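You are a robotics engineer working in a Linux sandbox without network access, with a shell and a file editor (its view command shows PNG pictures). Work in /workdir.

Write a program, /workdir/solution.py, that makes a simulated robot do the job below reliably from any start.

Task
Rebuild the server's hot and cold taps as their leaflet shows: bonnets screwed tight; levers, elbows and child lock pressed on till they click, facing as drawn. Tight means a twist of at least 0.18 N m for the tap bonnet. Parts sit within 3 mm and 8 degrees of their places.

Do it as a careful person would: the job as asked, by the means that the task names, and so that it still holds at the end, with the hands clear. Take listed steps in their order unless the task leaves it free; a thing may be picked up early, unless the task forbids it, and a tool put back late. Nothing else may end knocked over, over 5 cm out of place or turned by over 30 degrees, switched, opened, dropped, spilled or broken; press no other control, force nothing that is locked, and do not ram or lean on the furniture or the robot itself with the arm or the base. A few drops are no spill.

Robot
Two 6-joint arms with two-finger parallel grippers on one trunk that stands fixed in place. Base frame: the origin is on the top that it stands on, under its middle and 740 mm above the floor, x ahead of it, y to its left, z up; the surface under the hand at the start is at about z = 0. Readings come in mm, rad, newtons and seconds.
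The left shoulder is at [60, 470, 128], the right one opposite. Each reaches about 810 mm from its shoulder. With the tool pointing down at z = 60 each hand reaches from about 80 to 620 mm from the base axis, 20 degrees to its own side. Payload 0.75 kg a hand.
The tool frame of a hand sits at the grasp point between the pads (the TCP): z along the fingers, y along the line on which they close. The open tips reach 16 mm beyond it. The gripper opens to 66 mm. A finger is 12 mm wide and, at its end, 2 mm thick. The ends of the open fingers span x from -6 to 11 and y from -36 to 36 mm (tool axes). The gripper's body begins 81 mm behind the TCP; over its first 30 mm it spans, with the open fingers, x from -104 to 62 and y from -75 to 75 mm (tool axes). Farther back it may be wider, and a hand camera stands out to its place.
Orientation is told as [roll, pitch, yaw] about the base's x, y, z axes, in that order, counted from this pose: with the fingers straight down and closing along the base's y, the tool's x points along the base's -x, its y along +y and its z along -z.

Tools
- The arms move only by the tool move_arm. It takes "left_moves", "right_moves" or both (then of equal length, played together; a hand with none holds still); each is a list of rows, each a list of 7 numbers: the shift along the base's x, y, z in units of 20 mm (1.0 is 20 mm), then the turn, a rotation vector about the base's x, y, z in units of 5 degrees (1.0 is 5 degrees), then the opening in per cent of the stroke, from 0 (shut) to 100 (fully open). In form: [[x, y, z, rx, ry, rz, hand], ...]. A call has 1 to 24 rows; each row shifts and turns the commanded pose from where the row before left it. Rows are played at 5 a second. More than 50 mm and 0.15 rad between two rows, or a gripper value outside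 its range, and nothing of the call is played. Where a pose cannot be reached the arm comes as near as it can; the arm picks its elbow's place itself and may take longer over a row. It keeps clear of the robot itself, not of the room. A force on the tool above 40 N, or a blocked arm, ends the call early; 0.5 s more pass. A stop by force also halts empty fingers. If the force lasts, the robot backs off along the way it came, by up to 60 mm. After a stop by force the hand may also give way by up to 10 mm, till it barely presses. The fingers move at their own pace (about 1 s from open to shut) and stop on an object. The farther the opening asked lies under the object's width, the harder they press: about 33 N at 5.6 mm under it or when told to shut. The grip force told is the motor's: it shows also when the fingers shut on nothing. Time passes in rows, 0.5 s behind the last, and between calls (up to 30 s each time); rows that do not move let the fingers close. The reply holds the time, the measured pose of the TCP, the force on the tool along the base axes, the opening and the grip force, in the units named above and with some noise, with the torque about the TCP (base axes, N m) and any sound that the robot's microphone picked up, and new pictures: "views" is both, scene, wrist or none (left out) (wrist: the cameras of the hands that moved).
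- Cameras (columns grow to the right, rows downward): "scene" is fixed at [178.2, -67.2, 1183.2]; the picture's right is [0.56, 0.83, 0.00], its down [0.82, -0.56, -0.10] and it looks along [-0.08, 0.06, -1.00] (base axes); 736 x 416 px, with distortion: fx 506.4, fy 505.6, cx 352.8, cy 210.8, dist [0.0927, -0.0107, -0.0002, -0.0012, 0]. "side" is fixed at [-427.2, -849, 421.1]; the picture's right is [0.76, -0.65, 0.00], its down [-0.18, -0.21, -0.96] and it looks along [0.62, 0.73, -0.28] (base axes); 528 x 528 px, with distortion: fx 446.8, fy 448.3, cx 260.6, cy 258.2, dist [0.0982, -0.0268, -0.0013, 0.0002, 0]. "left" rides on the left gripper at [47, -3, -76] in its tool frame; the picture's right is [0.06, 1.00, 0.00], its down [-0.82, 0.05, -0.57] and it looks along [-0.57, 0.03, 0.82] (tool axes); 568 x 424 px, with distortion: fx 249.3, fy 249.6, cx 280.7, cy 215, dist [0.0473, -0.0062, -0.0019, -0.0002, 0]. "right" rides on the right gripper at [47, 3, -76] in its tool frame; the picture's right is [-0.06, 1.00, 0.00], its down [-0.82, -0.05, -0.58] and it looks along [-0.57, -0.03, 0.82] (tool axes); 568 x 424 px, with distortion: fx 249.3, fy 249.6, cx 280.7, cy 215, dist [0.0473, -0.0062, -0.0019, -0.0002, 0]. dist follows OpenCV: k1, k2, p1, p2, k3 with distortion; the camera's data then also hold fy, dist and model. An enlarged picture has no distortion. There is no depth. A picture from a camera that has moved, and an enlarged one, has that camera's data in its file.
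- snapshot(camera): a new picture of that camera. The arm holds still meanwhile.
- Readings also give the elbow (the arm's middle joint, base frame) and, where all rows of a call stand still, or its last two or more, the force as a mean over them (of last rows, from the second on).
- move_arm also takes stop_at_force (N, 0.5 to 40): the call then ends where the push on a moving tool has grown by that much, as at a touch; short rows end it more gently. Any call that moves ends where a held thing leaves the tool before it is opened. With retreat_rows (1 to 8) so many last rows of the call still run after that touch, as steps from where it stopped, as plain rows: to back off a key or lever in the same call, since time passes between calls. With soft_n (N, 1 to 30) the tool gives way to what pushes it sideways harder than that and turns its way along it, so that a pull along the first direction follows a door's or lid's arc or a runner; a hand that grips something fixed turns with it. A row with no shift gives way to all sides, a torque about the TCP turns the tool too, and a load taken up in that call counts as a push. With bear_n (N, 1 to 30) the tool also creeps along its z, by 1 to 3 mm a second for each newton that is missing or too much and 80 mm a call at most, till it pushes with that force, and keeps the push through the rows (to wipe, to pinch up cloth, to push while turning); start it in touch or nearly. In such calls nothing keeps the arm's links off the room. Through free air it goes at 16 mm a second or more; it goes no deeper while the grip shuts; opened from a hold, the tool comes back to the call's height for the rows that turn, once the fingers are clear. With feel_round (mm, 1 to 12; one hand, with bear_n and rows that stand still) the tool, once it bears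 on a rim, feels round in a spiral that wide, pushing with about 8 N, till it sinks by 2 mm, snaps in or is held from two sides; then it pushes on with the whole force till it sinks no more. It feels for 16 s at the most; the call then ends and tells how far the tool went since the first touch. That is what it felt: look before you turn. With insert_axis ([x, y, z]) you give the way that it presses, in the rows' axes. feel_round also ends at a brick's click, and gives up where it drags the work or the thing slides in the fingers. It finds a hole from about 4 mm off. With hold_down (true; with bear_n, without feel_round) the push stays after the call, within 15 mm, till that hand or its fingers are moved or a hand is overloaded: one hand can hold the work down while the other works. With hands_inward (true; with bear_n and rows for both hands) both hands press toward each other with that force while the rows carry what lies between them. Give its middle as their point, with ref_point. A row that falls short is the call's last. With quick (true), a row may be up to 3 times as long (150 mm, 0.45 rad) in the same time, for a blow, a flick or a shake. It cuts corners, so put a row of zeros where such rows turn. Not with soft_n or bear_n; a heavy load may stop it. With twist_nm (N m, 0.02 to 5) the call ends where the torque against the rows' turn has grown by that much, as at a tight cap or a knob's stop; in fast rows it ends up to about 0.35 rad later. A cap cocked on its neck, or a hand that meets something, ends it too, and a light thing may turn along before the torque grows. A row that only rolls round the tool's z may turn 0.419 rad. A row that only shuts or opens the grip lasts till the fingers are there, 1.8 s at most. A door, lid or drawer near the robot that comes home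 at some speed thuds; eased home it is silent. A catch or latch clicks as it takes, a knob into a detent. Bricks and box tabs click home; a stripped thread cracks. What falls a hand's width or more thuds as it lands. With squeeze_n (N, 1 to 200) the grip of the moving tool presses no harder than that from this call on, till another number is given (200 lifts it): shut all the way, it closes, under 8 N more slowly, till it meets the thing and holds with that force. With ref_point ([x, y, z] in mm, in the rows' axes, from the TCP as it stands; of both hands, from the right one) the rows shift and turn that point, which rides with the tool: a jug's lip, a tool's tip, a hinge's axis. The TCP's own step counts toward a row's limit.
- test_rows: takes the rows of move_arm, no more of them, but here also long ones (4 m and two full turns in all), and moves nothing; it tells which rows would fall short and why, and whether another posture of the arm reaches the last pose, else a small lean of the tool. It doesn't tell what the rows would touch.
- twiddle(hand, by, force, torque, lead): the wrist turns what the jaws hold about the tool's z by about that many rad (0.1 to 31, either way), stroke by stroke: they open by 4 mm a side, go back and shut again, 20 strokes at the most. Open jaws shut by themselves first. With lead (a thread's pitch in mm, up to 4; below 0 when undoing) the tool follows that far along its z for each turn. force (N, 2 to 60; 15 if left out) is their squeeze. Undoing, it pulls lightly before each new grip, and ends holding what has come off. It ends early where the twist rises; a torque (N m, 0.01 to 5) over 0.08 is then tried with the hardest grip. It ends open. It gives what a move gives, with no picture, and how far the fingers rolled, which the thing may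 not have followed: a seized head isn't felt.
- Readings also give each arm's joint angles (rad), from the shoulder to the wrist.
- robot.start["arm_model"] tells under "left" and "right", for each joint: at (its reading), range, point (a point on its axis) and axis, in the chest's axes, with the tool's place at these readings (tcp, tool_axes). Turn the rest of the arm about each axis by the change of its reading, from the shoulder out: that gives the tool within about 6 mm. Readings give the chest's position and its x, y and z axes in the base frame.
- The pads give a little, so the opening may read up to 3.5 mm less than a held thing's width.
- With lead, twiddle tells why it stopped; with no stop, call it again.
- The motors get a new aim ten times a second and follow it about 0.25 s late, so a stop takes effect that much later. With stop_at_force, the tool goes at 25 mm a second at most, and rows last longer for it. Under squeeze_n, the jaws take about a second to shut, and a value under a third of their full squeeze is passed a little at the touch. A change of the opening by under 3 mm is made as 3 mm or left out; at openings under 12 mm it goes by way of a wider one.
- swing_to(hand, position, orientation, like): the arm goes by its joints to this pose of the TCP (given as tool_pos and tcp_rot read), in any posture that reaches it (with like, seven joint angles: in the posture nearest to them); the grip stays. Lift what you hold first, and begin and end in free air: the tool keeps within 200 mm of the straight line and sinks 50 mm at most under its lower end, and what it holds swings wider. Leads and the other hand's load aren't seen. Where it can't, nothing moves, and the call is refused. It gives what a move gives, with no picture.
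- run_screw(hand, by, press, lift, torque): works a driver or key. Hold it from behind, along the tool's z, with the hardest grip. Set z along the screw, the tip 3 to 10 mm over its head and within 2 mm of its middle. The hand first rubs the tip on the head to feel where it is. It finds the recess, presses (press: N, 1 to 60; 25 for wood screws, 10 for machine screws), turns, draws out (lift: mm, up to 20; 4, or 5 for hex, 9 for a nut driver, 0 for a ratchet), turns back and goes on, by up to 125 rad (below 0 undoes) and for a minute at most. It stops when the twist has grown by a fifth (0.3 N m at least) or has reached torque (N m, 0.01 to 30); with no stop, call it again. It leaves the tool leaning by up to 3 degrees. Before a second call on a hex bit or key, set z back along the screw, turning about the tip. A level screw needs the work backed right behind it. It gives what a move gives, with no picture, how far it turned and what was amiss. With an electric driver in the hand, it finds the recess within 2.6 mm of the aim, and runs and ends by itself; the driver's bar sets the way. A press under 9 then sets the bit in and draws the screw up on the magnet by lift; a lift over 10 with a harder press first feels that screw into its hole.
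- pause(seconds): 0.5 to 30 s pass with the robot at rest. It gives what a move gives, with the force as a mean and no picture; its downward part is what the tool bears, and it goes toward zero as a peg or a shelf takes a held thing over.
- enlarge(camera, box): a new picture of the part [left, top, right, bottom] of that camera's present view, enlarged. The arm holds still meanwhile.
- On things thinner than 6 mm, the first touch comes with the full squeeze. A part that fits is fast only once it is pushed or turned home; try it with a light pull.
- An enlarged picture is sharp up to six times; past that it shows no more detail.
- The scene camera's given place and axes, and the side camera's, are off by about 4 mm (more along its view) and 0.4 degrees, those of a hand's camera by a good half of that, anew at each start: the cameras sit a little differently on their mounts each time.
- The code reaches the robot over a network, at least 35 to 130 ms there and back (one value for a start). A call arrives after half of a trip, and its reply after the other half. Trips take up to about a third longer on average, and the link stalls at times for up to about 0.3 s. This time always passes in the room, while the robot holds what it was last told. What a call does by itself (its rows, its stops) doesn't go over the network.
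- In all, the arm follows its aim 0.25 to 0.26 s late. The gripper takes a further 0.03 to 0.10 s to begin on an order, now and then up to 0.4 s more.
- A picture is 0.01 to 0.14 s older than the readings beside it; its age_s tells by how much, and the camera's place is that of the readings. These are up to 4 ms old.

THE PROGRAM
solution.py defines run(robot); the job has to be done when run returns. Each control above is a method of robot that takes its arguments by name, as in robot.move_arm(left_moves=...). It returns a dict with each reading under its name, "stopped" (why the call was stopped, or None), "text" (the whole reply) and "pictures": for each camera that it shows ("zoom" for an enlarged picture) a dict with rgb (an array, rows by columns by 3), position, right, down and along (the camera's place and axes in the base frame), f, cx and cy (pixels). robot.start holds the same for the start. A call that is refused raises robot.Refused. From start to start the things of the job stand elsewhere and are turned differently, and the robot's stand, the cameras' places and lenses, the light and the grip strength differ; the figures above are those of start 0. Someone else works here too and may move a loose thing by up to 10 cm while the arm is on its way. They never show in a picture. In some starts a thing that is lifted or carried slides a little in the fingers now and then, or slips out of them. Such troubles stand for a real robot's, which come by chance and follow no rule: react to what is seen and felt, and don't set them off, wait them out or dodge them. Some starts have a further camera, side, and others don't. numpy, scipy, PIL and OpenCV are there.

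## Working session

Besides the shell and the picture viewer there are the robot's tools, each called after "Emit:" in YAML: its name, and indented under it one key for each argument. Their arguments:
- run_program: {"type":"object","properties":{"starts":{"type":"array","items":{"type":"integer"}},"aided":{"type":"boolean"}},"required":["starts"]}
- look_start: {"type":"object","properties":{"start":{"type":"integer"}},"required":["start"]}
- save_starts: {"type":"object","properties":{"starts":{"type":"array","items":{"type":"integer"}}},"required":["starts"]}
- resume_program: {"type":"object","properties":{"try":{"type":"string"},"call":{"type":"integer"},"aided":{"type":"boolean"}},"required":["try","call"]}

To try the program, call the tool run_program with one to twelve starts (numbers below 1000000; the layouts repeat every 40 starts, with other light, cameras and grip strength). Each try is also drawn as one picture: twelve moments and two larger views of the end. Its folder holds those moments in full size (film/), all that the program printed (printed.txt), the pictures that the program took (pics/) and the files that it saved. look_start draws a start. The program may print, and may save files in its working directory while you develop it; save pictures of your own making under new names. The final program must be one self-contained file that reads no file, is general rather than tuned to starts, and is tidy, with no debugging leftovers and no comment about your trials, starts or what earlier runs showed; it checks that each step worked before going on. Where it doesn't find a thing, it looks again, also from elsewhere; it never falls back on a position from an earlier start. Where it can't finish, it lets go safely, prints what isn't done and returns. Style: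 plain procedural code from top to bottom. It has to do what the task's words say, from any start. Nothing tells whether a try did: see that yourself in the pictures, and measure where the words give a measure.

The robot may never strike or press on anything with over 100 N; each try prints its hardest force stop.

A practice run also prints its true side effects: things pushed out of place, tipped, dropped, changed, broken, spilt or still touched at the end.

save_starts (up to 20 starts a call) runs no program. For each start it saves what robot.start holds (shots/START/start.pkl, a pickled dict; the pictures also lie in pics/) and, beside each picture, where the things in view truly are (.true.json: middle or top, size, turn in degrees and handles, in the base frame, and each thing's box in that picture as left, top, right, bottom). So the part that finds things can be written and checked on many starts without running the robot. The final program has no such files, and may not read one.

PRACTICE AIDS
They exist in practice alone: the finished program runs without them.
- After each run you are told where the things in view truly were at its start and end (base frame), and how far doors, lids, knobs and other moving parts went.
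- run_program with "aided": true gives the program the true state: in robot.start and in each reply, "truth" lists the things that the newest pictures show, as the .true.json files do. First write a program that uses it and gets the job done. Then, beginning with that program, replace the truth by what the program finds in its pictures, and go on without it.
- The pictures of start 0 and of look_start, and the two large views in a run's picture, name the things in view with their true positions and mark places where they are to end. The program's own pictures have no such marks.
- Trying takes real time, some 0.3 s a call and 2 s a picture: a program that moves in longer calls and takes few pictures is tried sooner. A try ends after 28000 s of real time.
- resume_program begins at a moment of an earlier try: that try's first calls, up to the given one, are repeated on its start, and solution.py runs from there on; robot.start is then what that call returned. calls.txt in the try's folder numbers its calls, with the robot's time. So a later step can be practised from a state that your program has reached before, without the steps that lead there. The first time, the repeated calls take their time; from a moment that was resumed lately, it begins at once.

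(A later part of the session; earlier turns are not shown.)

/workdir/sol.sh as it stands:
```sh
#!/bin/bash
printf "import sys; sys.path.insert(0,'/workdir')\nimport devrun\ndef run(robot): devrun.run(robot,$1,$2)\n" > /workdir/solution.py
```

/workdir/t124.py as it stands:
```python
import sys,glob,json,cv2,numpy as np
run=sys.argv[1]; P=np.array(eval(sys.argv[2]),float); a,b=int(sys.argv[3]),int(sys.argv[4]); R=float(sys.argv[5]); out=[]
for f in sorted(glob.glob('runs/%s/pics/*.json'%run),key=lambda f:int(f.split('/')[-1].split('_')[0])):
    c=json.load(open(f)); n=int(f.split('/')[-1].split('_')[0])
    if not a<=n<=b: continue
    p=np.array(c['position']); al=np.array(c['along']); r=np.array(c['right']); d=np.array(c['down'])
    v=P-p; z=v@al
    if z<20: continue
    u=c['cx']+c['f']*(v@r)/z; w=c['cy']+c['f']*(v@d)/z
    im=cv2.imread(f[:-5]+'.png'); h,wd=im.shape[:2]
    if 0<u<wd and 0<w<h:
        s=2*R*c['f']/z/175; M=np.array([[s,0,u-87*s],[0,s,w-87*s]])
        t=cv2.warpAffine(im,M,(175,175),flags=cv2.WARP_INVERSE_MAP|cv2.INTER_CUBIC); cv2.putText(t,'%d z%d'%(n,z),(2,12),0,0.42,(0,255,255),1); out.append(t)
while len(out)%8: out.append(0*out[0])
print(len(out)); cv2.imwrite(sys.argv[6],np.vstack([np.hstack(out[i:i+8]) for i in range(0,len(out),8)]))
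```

Emit:
run_program:
  starts: [2149,2117,2118,2119,2120,2121,2122,2123,2124,2125,2126,2127]

```text
start 2149: the program ran to its end; ended at 5034 s after 2197 calls; force stops 0; side effects: none; picture: runs/079_start2149/film.png
truly, at the start (base frame, mm): valve cup middle [297.0, 280.0, 10.0], turned -84.0 degrees; valve stem middle [277.0, -129.0, 26.0], turned -148.0 degrees; valve spring middle [358.0, 146.0, 8.0], turned 99.0 degrees; sealing ring middle [226.0, 289.0, 21.0], turned -93.0 degrees; valve cup middle [191.0, -406.0, 10.0], turned -167.0 degrees; valve stem middle [277.0, -172.0, 26.0], turned -105.0 degrees; valve spring middle [206.0, -171.0, 8.0], turned -81.0 degrees; sealing ring middle [263.0, -334.0, 21.0], turned -106.0 degrees; tap bonnet middle [337.0, -10.0, 12.0], turned 58.0 degrees; red tap lever middle [130.0, -265.0, 13.0], turned 120.0 degrees; inlet elbow middle [14.0, 250.0, 8.0], turned 124.0 degrees; tap bonnet middle [353.0, -105.0, 12.0], turned -102.0 degrees; blue tap lever middle [27.0, 96.0, 10.0], turned -173.0 degrees; inlet elbow middle [50.0, -66.0, 8.0], turned 176.0 degrees; child lock button middle [-89.0, -215.0, 7.0], turned -162.0 degrees; tap parts block middle [224.0, 241.0, 10.0], turned -93.0 degrees
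truly, at the end (base frame, mm): valve cup middle [192.0, 38.0, 60.0], turned -113.0 degrees; valve stem middle [277.0, -129.0, 26.0], turned -148.0 degrees; valve spring middle [358.0, 146.0, 8.0], turned 99.0 degrees; sealing ring middle [226.0, 289.0, 21.0], turned -93.0 degrees; valve cup middle [192.0, -58.0, 60.0], turned -126.0 degrees; valve stem middle [192.0, 37.0, 82.0], turned -90.0 degrees; valve spring middle [206.0, -171.0, 8.0], turned -81.0 degrees; sealing ring middle [263.0, -334.0, 21.0], turned -106.0 degrees; tap bonnet middle [337.0, -10.0, 12.0], turned 58.0 degrees; red tap lever middle [130.0, -265.0, 13.0], turned 120.0 degrees; inlet elbow middle [14.0, 250.0, 8.0], turned 124.0 degrees; tap bonnet middle [353.0, -105.0, 12.0], turned -102.0 degrees; blue tap lever middle [27.0, 96.0, 10.0], turned -173.0 degrees; inlet elbow middle [50.0, -66.0, 8.0], turned 176.0 degrees; child lock button middle [-89.0, -215.0, 7.0], turned -162.0 degrees; tap parts block middle [277.0, -288.0, 10.0], turned -106.0 degrees
The stem was not found. Not done: stem, spring, ring, bonnet, elbow, red lever, blue lever, lock

start 2117: the program ran to its end; ended at 1422 s after 924 calls; force stops 0; side effects: none; picture: runs/079_start2117/film.png
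truly, at the start (base frame, mm): valve cup middle [255.0, -264.0, 10.0], turned 55.0 degrees; valve stem middle [153.0, -10.0, 26.0], turned 113.0 degrees; valve spring middle [135.0, 278.0, 8.0], turned 158.0 degrees; sealing ring middle [413.0, 243.0, 21.0], turned -73.0 degrees; valve cup middle [215.0, -308.0, 10.0], turned -175.0 degrees; valve stem middle [240.0, -405.0, 26.0], turned -160.0 degrees; valve spring middle [208.0, -243.0, 8.0], turned 138.0 degrees; sealing ring middle [406.0, -326.0, 21.0], turned -73.0 degrees; tap bonnet middle [432.0, 32.0, 12.0], turned 83.0 degrees; red tap lever middle [147.0, -61.0, 13.0], turned -115.0 degrees; inlet elbow middle [224.0, 95.0, 8.0], turned -160.0 degrees; tap bonnet middle [130.0, -206.0, 12.0], turned 60.0 degrees; blue tap lever middle [205.0, 189.0, 10.0], turned -102.0 degrees; inlet elbow middle [155.0, -312.0, 8.0], turned 61.0 degrees; child lock button middle [196.0, -466.0, 7.0], turned 11.0 degrees; tap parts block middle [427.0, 197.0, 10.0], turned -73.0 degrees
truly, at the end (base frame, mm): valve cup middle [291.0, -108.0, 60.0], turned 72.0 degrees; valve stem middle [291.0, -12.0, 82.0], turned 100.0 degrees; valve spring middle [293.0, -12.0, 81.0], turned 155.0 degrees; sealing ring middle [293.0, -12.0, 69.0], turned -104.0 degrees; valve cup middle [291.0, -12.0, 60.0], turned -157.0 degrees; valve stem middle [291.0, -108.0, 82.0], turned -114.0 degrees; valve spring middle [291.0, -108.0, 81.0], turned 119.0 degrees; sealing ring middle [291.0, -108.0, 69.0], turned -29.0 degrees; tap bonnet middle [292.0, -12.0, 83.0], turned 36.0 degrees; red tap lever middle [272.0, -11.0, 108.0], turned -93.0 degrees; inlet elbow middle [364.0, -12.0, 78.0], turned -91.0 degrees; tap bonnet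 middle [292.0, -108.0, 83.0], turned 45.0 degrees; blue tap lever middle [271.0, -108.0, 104.0], turned -90.0 degrees; inlet elbow middle [364.0, -108.0, 78.0], turned -90.0 degrees; child lock button middle [292.0, -12.0, 121.0], turned 26.0 degrees; tap parts block middle [392.0, -280.0, 10.0], turned -73.0 degrees
Both taps are rebuilt.

start 2118: the program ran to its end; ended at 1425 s after 955 calls; force stops 0; side effects: none; picture: runs/079_start2118/film.png
truly, at the start (base frame, mm): valve cup middle [503.0, 333.0, 10.0], turned -112.0 degrees; valve stem middle [503.0, -127.0, 26.0], turned 47.0 degrees; valve spring middle [384.0, 328.0, 8.0], turned -60.0 degrees; sealing ring middle [406.0, 259.0, 21.0], turned -98.0 degrees; valve cup middle [445.0, -154.0, 10.0], turned -7.0 degrees; valve stem middle [292.0, -241.0, 26.0], turned -10.0 degrees; valve spring middle [228.0, -360.0, 8.0], turned -137.0 degrees; sealing ring middle [360.0, -332.0, 21.0], turned -116.0 degrees; tap bonnet middle [511.0, 44.0, 12.0], turned -113.0 degrees; red tap lever middle [117.0, -187.0, 13.0], turned -78.0 degrees; inlet elbow middle [304.0, 296.0, 8.0], turned 111.0 degrees; tap bonnet middle [249.0, 79.0, 12.0], turned 134.0 degrees; blue tap lever middle [189.0, 181.0, 10.0], turned -166.0 degrees; inlet elbow middle [205.0, 4.0, 8.0], turned 83.0 degrees; child lock button middle [467.0, -327.0, 7.0], turned 18.0 degrees; tap parts block middle [399.0, 212.0, 10.0], turned -98.0 degrees
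truly, at the end (base frame, mm): valve cup middle [342.0, 38.0, 60.0], turned -171.0 degrees; valve stem middle [342.0, 38.0, 82.0], turned 62.0 degrees; valve spring middle [341.0, 37.0, 81.0], turned -88.0 degrees; sealing ring middle [343.0, 39.0, 69.0], turned -120.0 degrees; valve cup middle [342.0, -58.0, 60.0], turned 5.0 degrees; valve stem middle [342.0, -58.0, 82.0], turned 8.0 degrees; valve spring middle [342.0, -59.0, 81.0], turned -95.0 degrees; sealing ring middle [341.0, -58.0, 69.0], turned -71.0 degrees; tap bonnet middle [342.0, 38.0, 83.0], turned -128.0 degrees; red tap lever middle [322.0, 37.0, 108.0], turned -89.0 degrees; inlet elbow middle [414.0, -58.0, 78.0], turned -89.0 degrees; tap bonnet middle [342.0, -58.0, 83.0], turned 78.0 degrees; blue tap lever middle [321.0, -58.0, 104.0], turned -91.0 degrees; inlet elbow middle [414.0, 38.0, 78.0], turned -89.0 degrees; child lock button middle [342.0, 38.0, 121.0], turned 62.0 degrees; tap parts block middle [381.0, -288.0, 10.0], turned -116.0 degrees
Both taps are rebuilt.

start 2119: the program ran to its end; ended at 1405 s after 926 calls; force stops 0; side effects: none; picture: runs/079_start2119/film.png
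truly, at the start (base frame, mm): valve cup middle [60.0, 181.0, 10.0], turned -175.0 degrees; valve stem middle [222.0, 376.0, 26.0], turned -100.0 degrees; valve spring middle [135.0, 141.0, 8.0], turned -179.0 degrees; sealing ring middle [285.0, 312.0, 21.0], turned -78.0 degrees; valve cup middle [286.0, -124.0, 10.0], turned -8.0 degrees; valve stem middle [381.0, 38.0, 30.0], turned -131.0 degrees; valve spring middle [243.0, -121.0, 8.0], turned -97.0 degrees; sealing ring middle [365.0, -243.0, 21.0], turned -90.0 degrees; tap bonnet middle [402.0, 251.0, 12.0], turned -177.0 degrees; red tap lever middle [455.0, -328.0, 13.0], turned 130.0 degrees; inlet elbow middle [453.0, 402.0, 8.0], turned -174.0 degrees; tap bonnet middle [101.0, -286.0, 12.0], turned 102.0 degrees; blue tap lever middle [119.0, 42.0, 10.0], turned 41.0 degrees; inlet elbow middle [245.0, 58.0, 10.0], turned -170.0 degrees; child lock button middle [212.0, 3.0, 7.0], turned 170.0 degrees; tap parts block middle [365.0, -195.0, 10.0], turned -90.0 degrees
truly, at the end (base frame, mm): valve cup middle [292.0, 87.0, 60.0], turned -130.0 degrees; valve stem middle [292.0, -8.0, 82.0], turned -138.0 degrees; valve spring middle [293.0, 86.0, 81.0], turned 72.0 degrees; sealing ring middle [293.0, 89.0, 69.0], turned -90.0 degrees; valve cup middle [292.0, -8.0, 60.0], turned -9.0 degrees; valve stem middle [292.0, 87.0, 82.0], turned -155.0 degrees; valve spring middle [292.0, -7.0, 81.0], turned -80.0 degrees; sealing ring middle [293.0, -8.0, 69.0], turned -60.0 degrees; tap bonnet middle [292.0, 88.0, 83.0], turned 163.0 degrees; red tap lever middle [272.0, 89.0, 108.0], turned -92.0 degrees; inlet elbow middle [364.0, 88.0, 78.0], turned -89.0 degrees; tap bonnet middle [292.0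, -8.0, 83.0], turned 73.0 degrees; blue tap lever middle [271.0, -8.0, 104.0], turned -90.0 degrees; inlet elbow middle [364.0, -8.0, 78.0], turned -90.0 degrees; child lock button middle [292.0, 88.0, 121.0], turned 109.0 degrees; tap parts block middle [295.0, 265.0, 10.0], turned -78.0 degrees
Both taps are rebuilt.

start 2120: the program ran to its end; ended at 1400 s after 927 calls; force stops 0; side effects: none; picture: runs/079_start2120/film.png
truly, at the start (base frame, mm): valve cup middle [96.0, 118.0, 10.0], turned -171.0 degrees; valve stem middle [361.0, 198.0, 26.0], turned 149.0 degrees; valve spring middle [339.0, 261.0, 8.0], turned 134.0 degrees; sealing ring middle [232.0, 350.0, 21.0], turned -78.0 degrees; valve cup middle [100.0, -5.0, 10.0], turned 144.0 degrees; valve stem middle [191.0, -127.0, 26.0], turned -122.0 degrees; valve spring middle [279.0, 195.0, 8.0], turned -139.0 degrees; sealing ring middle [286.0, -285.0, 21.0], turned -69.0 degrees; tap bonnet middle [28.0, 94.0, 12.0], turned 93.0 degrees; red tap lever middle [6.0, -300.0, 13.0], turned -27.0 degrees; inlet elbow middle [350.0, 362.0, 8.0], turned -113.0 degrees; tap bonnet middle [121.0, -113.0, 12.0], turned -75.0 degrees; blue tap lever middle [45.0, 306.0, 10.0], turned -4.0 degrees; inlet elbow middle [22.0, -90.0, 8.0], turned 131.0 degrees; child lock button middle [121.0, 62.0, 7.0], turned 55.0 degrees; tap parts block middle [269.0, -240.0, 10.0], turned -69.0 degrees
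truly, at the end (base frame, mm): valve cup middle [192.0, -8.0, 60.0], turned -154.0 degrees; valve stem middle [192.0, 88.0, 82.0], turned 120.0 degrees; valve spring middle [192.0, -7.0, 81.0], turned 86.0 degrees; sealing ring middle [192.0, 89.0, 69.0], turned -89.0 degrees; valve cup middle [192.0, 89.0, 60.0], turned 114.0 degrees; valve stem middle [192.0, -8.0, 82.0], turned -121.0 degrees; valve spring middle [192.0, 89.0, 81.0], turned -170.0 degrees; sealing ring middle [192.0, -9.0, 69.0], turned -38.0 degrees; tap bonnet middle [192.0, 88.0, 83.0], turned 79.0 degrees; red tap lever middle [172.0, 88.0, 108.0], turned -89.0 degrees; inlet elbow middle [264.0, -8.0, 78.0], turned -89.0 degrees; tap bonnet middle [192.0, -8.0, 83.0], turned -89.0 degrees; blue tap lever middle [172.0, -8.0, 104.0], turned -91.0 degrees; inlet elbow middle [264.0, 88.0, 78.0], turned -90.0 degrees; child lock button middle [192.0, 88.0, 121.0], turned 129.0 degrees; tap parts block middle [242.0, 302.0, 10.0], turned -78.0 degrees
Both taps are rebuilt.

start 2121: the program ran to its end; ended at 1494 s after 943 calls; force stops 0; side effects: none; picture: runs/079_start2121/film.png
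truly, at the start (base frame, mm): valve cup middle [84.0, 4.0, 10.0], turned -63.0 degrees; valve stem middle [80.0, 223.0, 26.0], turned 177.0 degrees; valve spring middle [272.0, 344.0, 8.0], turned -104.0 degrees; sealing ring middle [313.0, 256.0, 21.0], turned -113.0 degrees; valve cup middle [60.0, -257.0, 10.0], turned 123.0 degrees; valve stem middle [155.0, -33.0, 26.0], turned -91.0 degrees; valve spring middle [390.0, 34.0, 8.0], turned -84.0 degrees; sealing ring middle [314.0, -270.0, 21.0], turned -86.0 degrees; tap bonnet middle [101.0, -141.0, 12.0], turned -90.0 degrees; red tap lever middle [233.0, -227.0, 13.0], turned -35.0 degrees; inlet elbow middle [403.0, 186.0, 8.0], turned -8.0 degrees; tap bonnet middle [384.0, -244.0, 12.0], turned 160.0 degrees; blue tap lever middle [135.0, 173.0, 10.0], turned -129.0 degrees; inlet elbow middle [120.0, -295.0, 8.0], turned 172.0 degrees; child lock button middle [191.0, -377.0, 7.0], turned 14.0 degrees; tap parts block middle [311.0, -222.0, 10.0], turned -86.0 degrees
truly, at the end (base frame, mm): valve cup middle [242.0, 38.0, 60.0], turned -92.0 degrees; valve stem middle [242.0, 37.0, 82.0], turned -157.0 degrees; valve spring middle [241.0, 36.0, 81.0], turned -128.0 degrees; sealing ring middle [242.0, 39.0, 69.0], turned -122.0 degrees; valve cup middle [242.0, -58.0, 60.0], turned 87.0 degrees; valve stem middle [242.0, -57.0, 82.0], turned -127.0 degrees; valve spring middle [242.0, -56.0, 81.0], turned -64.0 degrees; sealing ring middle [242.0, -58.0, 69.0], turned -40.0 degrees; tap bonnet middle [242.0, 38.0, 83.0], turned -122.0 degrees; red tap lever middle [222.0, 38.0, 108.0], turned -89.0 degrees; inlet elbow middle [314.0, 38.0, 78.0], turned -90.0 degrees; tap bonnet middle [242.0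, -58.0, 83.0], turned 175.0 degrees; blue tap lever middle [221.0, -58.0, 104.0], turned -89.0 degrees; inlet elbow middle [314.0, -58.0, 78.0], turned -90.0 degrees; child lock button middle [242.0, 38.0, 121.0], turned 29.0 degrees; tap parts block middle [312.0, -221.0, 10.0], turned -85.0 degrees
Both taps are rebuilt.

start 2122: the program ran to its end; ended at 1398 s after 911 calls; force stops 0; side effects: none; picture: runs/079_start2122/film.png
truly, at the start (base frame, mm): valve cup middle [137.0, 130.0, 10.0], turned 4.0 degrees; valve stem middle [160.0, 291.0, 26.0], turned -81.0 degrees; valve spring middle [181.0, -32.0, 8.0], turned 55.0 degrees; sealing ring middle [354.0, 258.0, 21.0], turned -84.0 degrees; valve cup middle [426.0, -113.0, 10.0], turned -108.0 degrees; valve stem middle [506.0, -328.0, 26.0], turned 81.0 degrees; valve spring middle [351.0, -428.0, 8.0], turned 40.0 degrees; sealing ring middle [330.0, -284.0, 21.0], turned -102.0 degrees; tap bonnet middle [121.0, -7.0, 12.0], turned 118.0 degrees; red tap lever middle [166.0, -314.0, 13.0], turned -178.0 degrees; inlet elbow middle [379.0, 409.0, 8.0], turned 174.0 degrees; tap bonnet middle [453.0, 108.0, 12.0], turned 33.0 degrees; blue tap lever middle [181.0, -130.0, 10.0], turned -35.0 degrees; inlet elbow middle [439.0, -48.0, 8.0], turned 140.0 degrees; child lock button middle [239.0, -346.0, 7.0], turned -19.0 degrees; tap parts block middle [359.0, 211.0, 10.0], turned -84.0 degrees
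truly, at the end (base frame, mm): valve cup middle [292.0, 38.0, 60.0], turned 5.0 degrees; valve spring middle [292.0, 40.0, 81.0], turned 52.0 degrees; sealing ring middle [293.0, 38.0, 69.0], turned -126.0 degrees; valve cup middle [291.0, -58.0, 60.0], turned -101.0 degrees; valve stem middle [291.0, -58.0, 82.0], turned 132.0 degrees; valve spring middle [291.0, -58.0, 81.0], turned 82.0 degrees; sealing ring middle [291.0, -58.0, 69.0], turned -57.0 degrees; tap bonnet middle [292.0, -58.0, 83.0], turned 135.0 degrees; red tap lever middle [272.0, 38.0, 108.0], turned -91.0 degrees; inlet elbow middle [364.0, -58.0, 78.0], turned -89.0 degrees; tap bonnet middle [292.0, 38.0, 83.0], turned -52.0 degrees; blue tap lever middle [271.0, -58.0, 104.0], turned -90.0 degrees; inlet elbow middle [364.0, 38.0, 78.0], turned -92.0 degrees; child lock button middle [292.0, 38.0, 121.0], turned 10.0 degrees; tap parts block middle [340.0, -237.0, 10.0], turned -102.0 degrees; tap parts block middle [359.0, 211.0, 10.0], turned -84.0 degrees
Both taps are rebuilt.

start 2123: the program ran to its end; ended at 1357 s after 910 calls; force stops 0; side effects: none; picture: runs/079_start2123/film.png
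truly, at the start (base frame, mm): valve cup middle [86.0, 312.0, 10.0], turned 78.0 degrees; valve stem middle [387.0, -87.0, 26.0], turned 92.0 degrees; valve spring middle [78.0, 120.0, 8.0], turned 3.0 degrees; sealing ring middle [386.0, 354.0, 21.0], turned -97.0 degrees; valve cup middle [218.0, -123.0, 10.0], turned 130.0 degrees; valve stem middle [237.0, -182.0, 26.0], turned -75.0 degrees; valve spring middle [431.0, 10.0, 8.0], turned -178.0 degrees; sealing ring middle [356.0, -236.0, 21.0], turned -95.0 degrees; tap bonnet middle [184.0, -55.0, 12.0], turned -10.0 degrees; red tap lever middle [444.0, -102.0, 13.0], turned 20.0 degrees; inlet elbow middle [160.0, 315.0, 8.0], turned -19.0 degrees; tap bonnet middle [170.0, 10.0, 12.0], turned -131.0 degrees; blue tap lever middle [254.0, 212.0, 10.0], turned -122.0 degrees; inlet elbow middle [181.0, -202.0, 8.0], turned 64.0 degrees; child lock button middle [463.0, -211.0, 7.0], turned 153.0 degrees; tap parts block middle [380.0, 307.0, 10.0], turned -97.0 degrees
truly, at the end (base frame, mm): valve cup middle [292.0, 87.0, 60.0], turned 83.0 degrees; valve stem middle [292.0, 88.0, 82.0], turned 106.0 degrees; valve spring middle [292.0, -9.0, 81.0], turned 30.0 degrees; sealing ring middle [292.0, 89.0, 69.0], turned -115.0 degrees; valve cup middle [292.0, -8.0, 60.0], turned 130.0 degrees; valve stem middle [291.0, -9.0, 82.0], turned -75.0 degrees; valve spring middle [292.0, 87.0, 81.0], turned 167.0 degrees; sealing ring middle [291.0, -8.0, 69.0], turned -50.0 degrees; tap bonnet middle [292.0, -8.0, 83.0], turned -10.0 degrees; red tap lever middle [272.0, 88.0, 108.0], turned -91.0 degrees; inlet elbow middle [364.0, 88.0, 78.0], turned -91.0 degrees; tap bonnet middle [292.0, 88.0, 83.0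], turned -114.0 degrees; blue tap lever middle [272.0, -8.0, 104.0], turned -91.0 degrees; inlet elbow middle [364.0, -8.0, 78.0], turned -92.0 degrees; child lock button middle [292.0, 88.0, 121.0], turned -163.0 degrees; tap parts block middle [380.0, 307.0, 10.0], turned -97.0 degrees
Both taps are rebuilt.

start 2124: the program ran to its end; ended at 1980 s after 1171 calls; force stops 0; side effects: none; picture: runs/079_start2124/film.png
truly, at the start (base frame, mm): valve cup middle [261.0, 472.0, 10.0], turned 94.0 degrees; valve stem middle [305.0, -2.0, 30.0], turned 51.0 degrees; valve spring middle [388.0, 302.0, 8.0], turned 78.0 degrees; sealing ring middle [317.0, 389.0, 21.0], turned -84.0 degrees; valve cup middle [381.0, 97.0, 10.0], turned -81.0 degrees; valve stem middle [196.0, -155.0, 26.0], turned 70.0 degrees; valve spring middle [132.0, 126.0, 8.0], turned 4.0 degrees; sealing ring middle [267.0, -215.0, 21.0], turned -115.0 degrees; tap bonnet middle [115.0, 198.0, 12.0], turned 4.0 degrees; red tap lever middle [184.0, -54.0, 13.0], turned 78.0 degrees; inlet elbow middle [89.0, 94.0, 8.0], turned 177.0 degrees; tap bonnet middle [137.0, -288.0, 12.0], turned -3.0 degrees; blue tap lever middle [375.0, 155.0, 10.0], turned 84.0 degrees; inlet elbow middle [60.0, -156.0, 8.0], turned 38.0 degrees; child lock button middle [102.0, -82.0, 7.0], turned 135.0 degrees; tap parts block middle [322.0, 341.0, 10.0], turned -84.0 degrees
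truly, at the end (base frame, mm): valve cup middle [242.0, 42.0, 60.0], turned 28.0 degrees; valve spring middle [242.0, 43.0, 81.0], turned 44.0 degrees; sealing ring middle [243.0, 138.0, 69.0], turned -126.0 degrees; valve cup middle [242.0, 138.0, 60.0], turned -86.0 degrees; valve stem middle [242.0, 42.0, 82.0], turned 88.0 degrees; sealing ring middle [242.0, 42.0, 69.0], turned -89.0 degrees; tap bonnet middle [242.0, 138.0, 83.0], turned 23.0 degrees; red tap lever middle [222.0, 138.0, 108.0], turned -91.0 degrees; inlet elbow middle [314.0, 138.0, 78.0], turned -88.0 degrees; tap bonnet middle [242.0, 42.0, 83.0], turned 14.0 degrees; blue tap lever middle [221.0, 42.0, 104.0], turned -91.0 degrees; inlet elbow middle [314.0, 42.0, 78.0], turned -92.0 degrees; child lock button middle [242.0, 138.0, 121.0], turned 165.0 degrees; tap parts block middle [322.0, 341.0, 10.0], turned -84.0 degrees
Both taps are rebuilt.

start 2125: the program ran to its end; ended at 1293 s after 837 calls; force stops 0; side effects: none; picture: runs/079_start2125/film.png
truly, at the start (base frame, mm): valve cup middle [148.0, 176.0, 10.0], turned -145.0 degrees; valve stem middle [322.0, 75.0, 30.0], turned 115.0 degrees; valve spring middle [90.0, 285.0, 8.0], turned -24.0 degrees; sealing ring middle [303.0, 292.0, 21.0], turned -74.0 degrees; valve cup middle [293.0, -393.0, 10.0], turned 130.0 degrees; valve stem middle [514.0, -319.0, 26.0], turned 155.0 degrees; valve spring middle [331.0, 137.0, 8.0], turned 43.0 degrees; sealing ring middle [312.0, -335.0, 21.0], turned -88.0 degrees; tap bonnet middle [431.0, -75.0, 12.0], turned 164.0 degrees; red tap lever middle [74.0, -172.0, 13.0], turned 37.0 degrees; inlet elbow middle [462.0, 145.0, 8.0], turned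 61.0 degrees; tap bonnet middle [151.0, -34.0, 12.0], turned 113.0 degrees; blue tap lever middle [189.0, 108.0, 10.0], turned -141.0 degrees; inlet elbow middle [443.0, -302.0, 8.0], turned 69.0 degrees; child lock button middle [164.0, 36.0, 7.0], turned -87.0 degrees; tap parts block middle [316.0, 246.0, 10.0], turned -74.0 degrees
truly, at the end (base frame, mm): valve cup middle [292.0, 38.0, 60.0], turned -130.0 degrees; valve spring middle [292.0, 38.0, 81.0], turned 4.0 degrees; sealing ring middle [292.0, 38.0, 69.0], turned -89.0 degrees; valve cup middle [292.0, -58.0, 60.0], turned 172.0 degrees; valve stem middle [292.0, -58.0, 82.0], turned -161.0 degrees; valve spring middle [292.0, -59.0, 81.0], turned 24.0 degrees; sealing ring middle [291.0, -58.0, 69.0], turned -59.0 degrees; tap bonnet middle [292.0, -58.0, 83.0], turned 165.0 degrees; red tap lever middle [271.0, 38.0, 108.0], turned -89.0 degrees; inlet elbow middle [364.0, 38.0, 78.0], turned -90.0 degrees; tap bonnet middle [292.0, 38.0, 83.0], turned 93.0 degrees; blue tap lever middle [272.0, -58.0, 104.0], turned -91.0 degrees; inlet elbow middle [364.0, -58.0, 78.0], turned -90.0 degrees; child lock button middle [292.0, 38.0, 121.0], turned -101.0 degrees; tap parts block middle [310.0, -287.0, 10.0], turned -88.0 degrees; tap parts block middle [316.0, 246.0, 10.0], turned -74.0 degrees
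Both taps are rebuilt.

start 2126: the program ran to its end; ended at 1481 s after 914 calls; force stops 0; side effects: none; picture: runs/079_start2126/film.png
truly, at the start (base frame, mm): valve cup middle [378.0, 65.0, 10.0], turned 74.0 degrees; valve stem middle [149.0, -106.0, 26.0], turned -179.0 degrees; valve spring middle [365.0, 190.0, 8.0], turned -38.0 degrees; sealing ring middle [300.0, 284.0, 21.0], turned -116.0 degrees; valve cup middle [42.0, -147.0, 10.0], turned -127.0 degrees; valve stem middle [370.0, 133.0, 26.0], turned -46.0 degrees; valve spring middle [215.0, -389.0, 8.0], turned -117.0 degrees; sealing ring middle [217.0, -296.0, 21.0], turned -94.0 degrees; tap bonnet middle [415.0, 10.0, 12.0], turned 98.0 degrees; red tap lever middle [128.0, -203.0, 13.0], turned -116.0 degrees; inlet elbow middle [122.0, 204.0, 8.0], turned -20.0 degrees; tap bonnet middle [409.0, -358.0, 12.0], turned 129.0 degrees; blue tap lever middle [386.0, -97.0, 10.0], turned 50.0 degrees; inlet elbow middle [313.0, -164.0, 8.0], turned -12.0 degrees; child lock button middle [162.0, 6.0, 7.0], turned 80.0 degrees; tap leaflet middle [559.0, -53.0, 133.0], turned -89.0 degrees
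truly, at the end (base frame, mm): valve cup middle [242.0, 38.0, 60.0], turned 65.0 degrees; valve stem middle [242.0, -58.0, 82.0], turned 165.0 degrees; valve spring middle [242.0, 37.0, 81.0], turned -57.0 degrees; sealing ring middle [242.0, 38.0, 69.0], turned -131.0 degrees; valve cup middle [242.0, -58.0, 60.0], turned -136.0 degrees; valve stem middle [242.0, 39.0, 82.0], turned -64.0 degrees; valve spring middle [242.0, -59.0, 81.0], turned -93.0 degrees; sealing ring middle [242.0, -59.0, 69.0], turned -67.0 degrees; tap bonnet middle [242.0, 38.0, 83.0], turned 25.0 degrees; red tap lever middle [222.0, 39.0, 108.0], turned -94.0 degrees; inlet elbow middle [314.0, 38.0, 78.0], turned -90.0 degrees; tap bonnet middle [242.0, -58.0, 83.0], turned 146.0 degrees; blue tap lever middle [221.0, -59.0, 104.0], turned -88.0 degrees; inlet elbow middle [314.0, -58.0, 78.0], turned -91.0 degrees; child lock button middle [242.0, 38.0, 121.0], turned 110.0 degrees; tap parts block middle [220.0, -248.0, 10.0], turned -94.0 degrees
Both taps are rebuilt.

start 2127: the program ran to its end; ended at 1341 s after 885 calls; force stops 0; side effects: none; picture: runs/079_start2127/film.png
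truly, at the start (base frame, mm): valve cup middle [66.0, 206.0, 10.0], turned 124.0 degrees; valve stem middle [314.0, 200.0, 26.0], turned -116.0 degrees; valve spring middle [209.0, 404.0, 8.0], turned -6.0 degrees; sealing ring middle [342.0, 362.0, 21.0], turned -97.0 degrees; valve cup middle [171.0, -272.0, 10.0], turned -142.0 degrees; valve stem middle [374.0, -46.0, 26.0], turned 0.0 degrees; valve spring middle [62.0, -269.0, 8.0], turned -26.0 degrees; sealing ring middle [296.0, -256.0, 21.0], turned -92.0 degrees; tap bonnet middle [108.0, 75.0, 12.0], turned -32.0 degrees; red tap lever middle [14.0, -160.0, 13.0], turned 107.0 degrees; inlet elbow middle [381.0, 142.0, 8.0], turned -23.0 degrees; tap bonnet middle [233.0, -385.0, 12.0], turned -156.0 degrees; blue tap lever middle [202.0, 316.0, 10.0], turned -126.0 degrees; inlet elbow middle [421.0, -132.0, 8.0], turned 164.0 degrees; child lock button middle [147.0, -98.0, 7.0], turned -65.0 degrees; tap parts block middle [298.0, -208.0, 10.0], turned -92.0 degrees
truly, at the end (base frame, mm): valve cup middle [242.0, 88.0, 60.0], turned 144.0 degrees; valve stem middle [242.0, 88.0, 82.0], turned -134.0 degrees; valve spring middle [242.0, 88.0, 81.0], turned -37.0 degrees; sealing ring middle [243.0, 88.0, 69.0], turned -122.0 degrees; valve cup middle [242.0, -8.0, 60.0], turned -127.0 degrees; valve stem middle [242.0, -8.0, 82.0], turned 11.0 degrees; valve spring middle [242.0, -9.0, 81.0], turned -55.0 degrees; sealing ring middle [242.0, -9.0, 69.0], turned -54.0 degrees; tap bonnet middle [242.0, 88.0, 83.0], turned -2.0 degrees; red tap lever middle [222.0, 88.0, 108.0], turned -89.0 degrees; inlet elbow middle [314.0, 88.0, 78.0], turned -91.0 degrees; tap bonnet middle [242.0, -8.0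, 83.0], turned -113.0 degrees; blue tap lever middle [221.0, -8.0, 104.0], turned -90.0 degrees; inlet elbow middle [314.0, -8.0, 78.0], turned -91.0 degrees; child lock button middle [242.0, 88.0, 121.0], turned -46.0 degrees; tap parts block middle [337.0, 314.0, 10.0], turned -97.0 degrees
Both taps are rebuilt.
```

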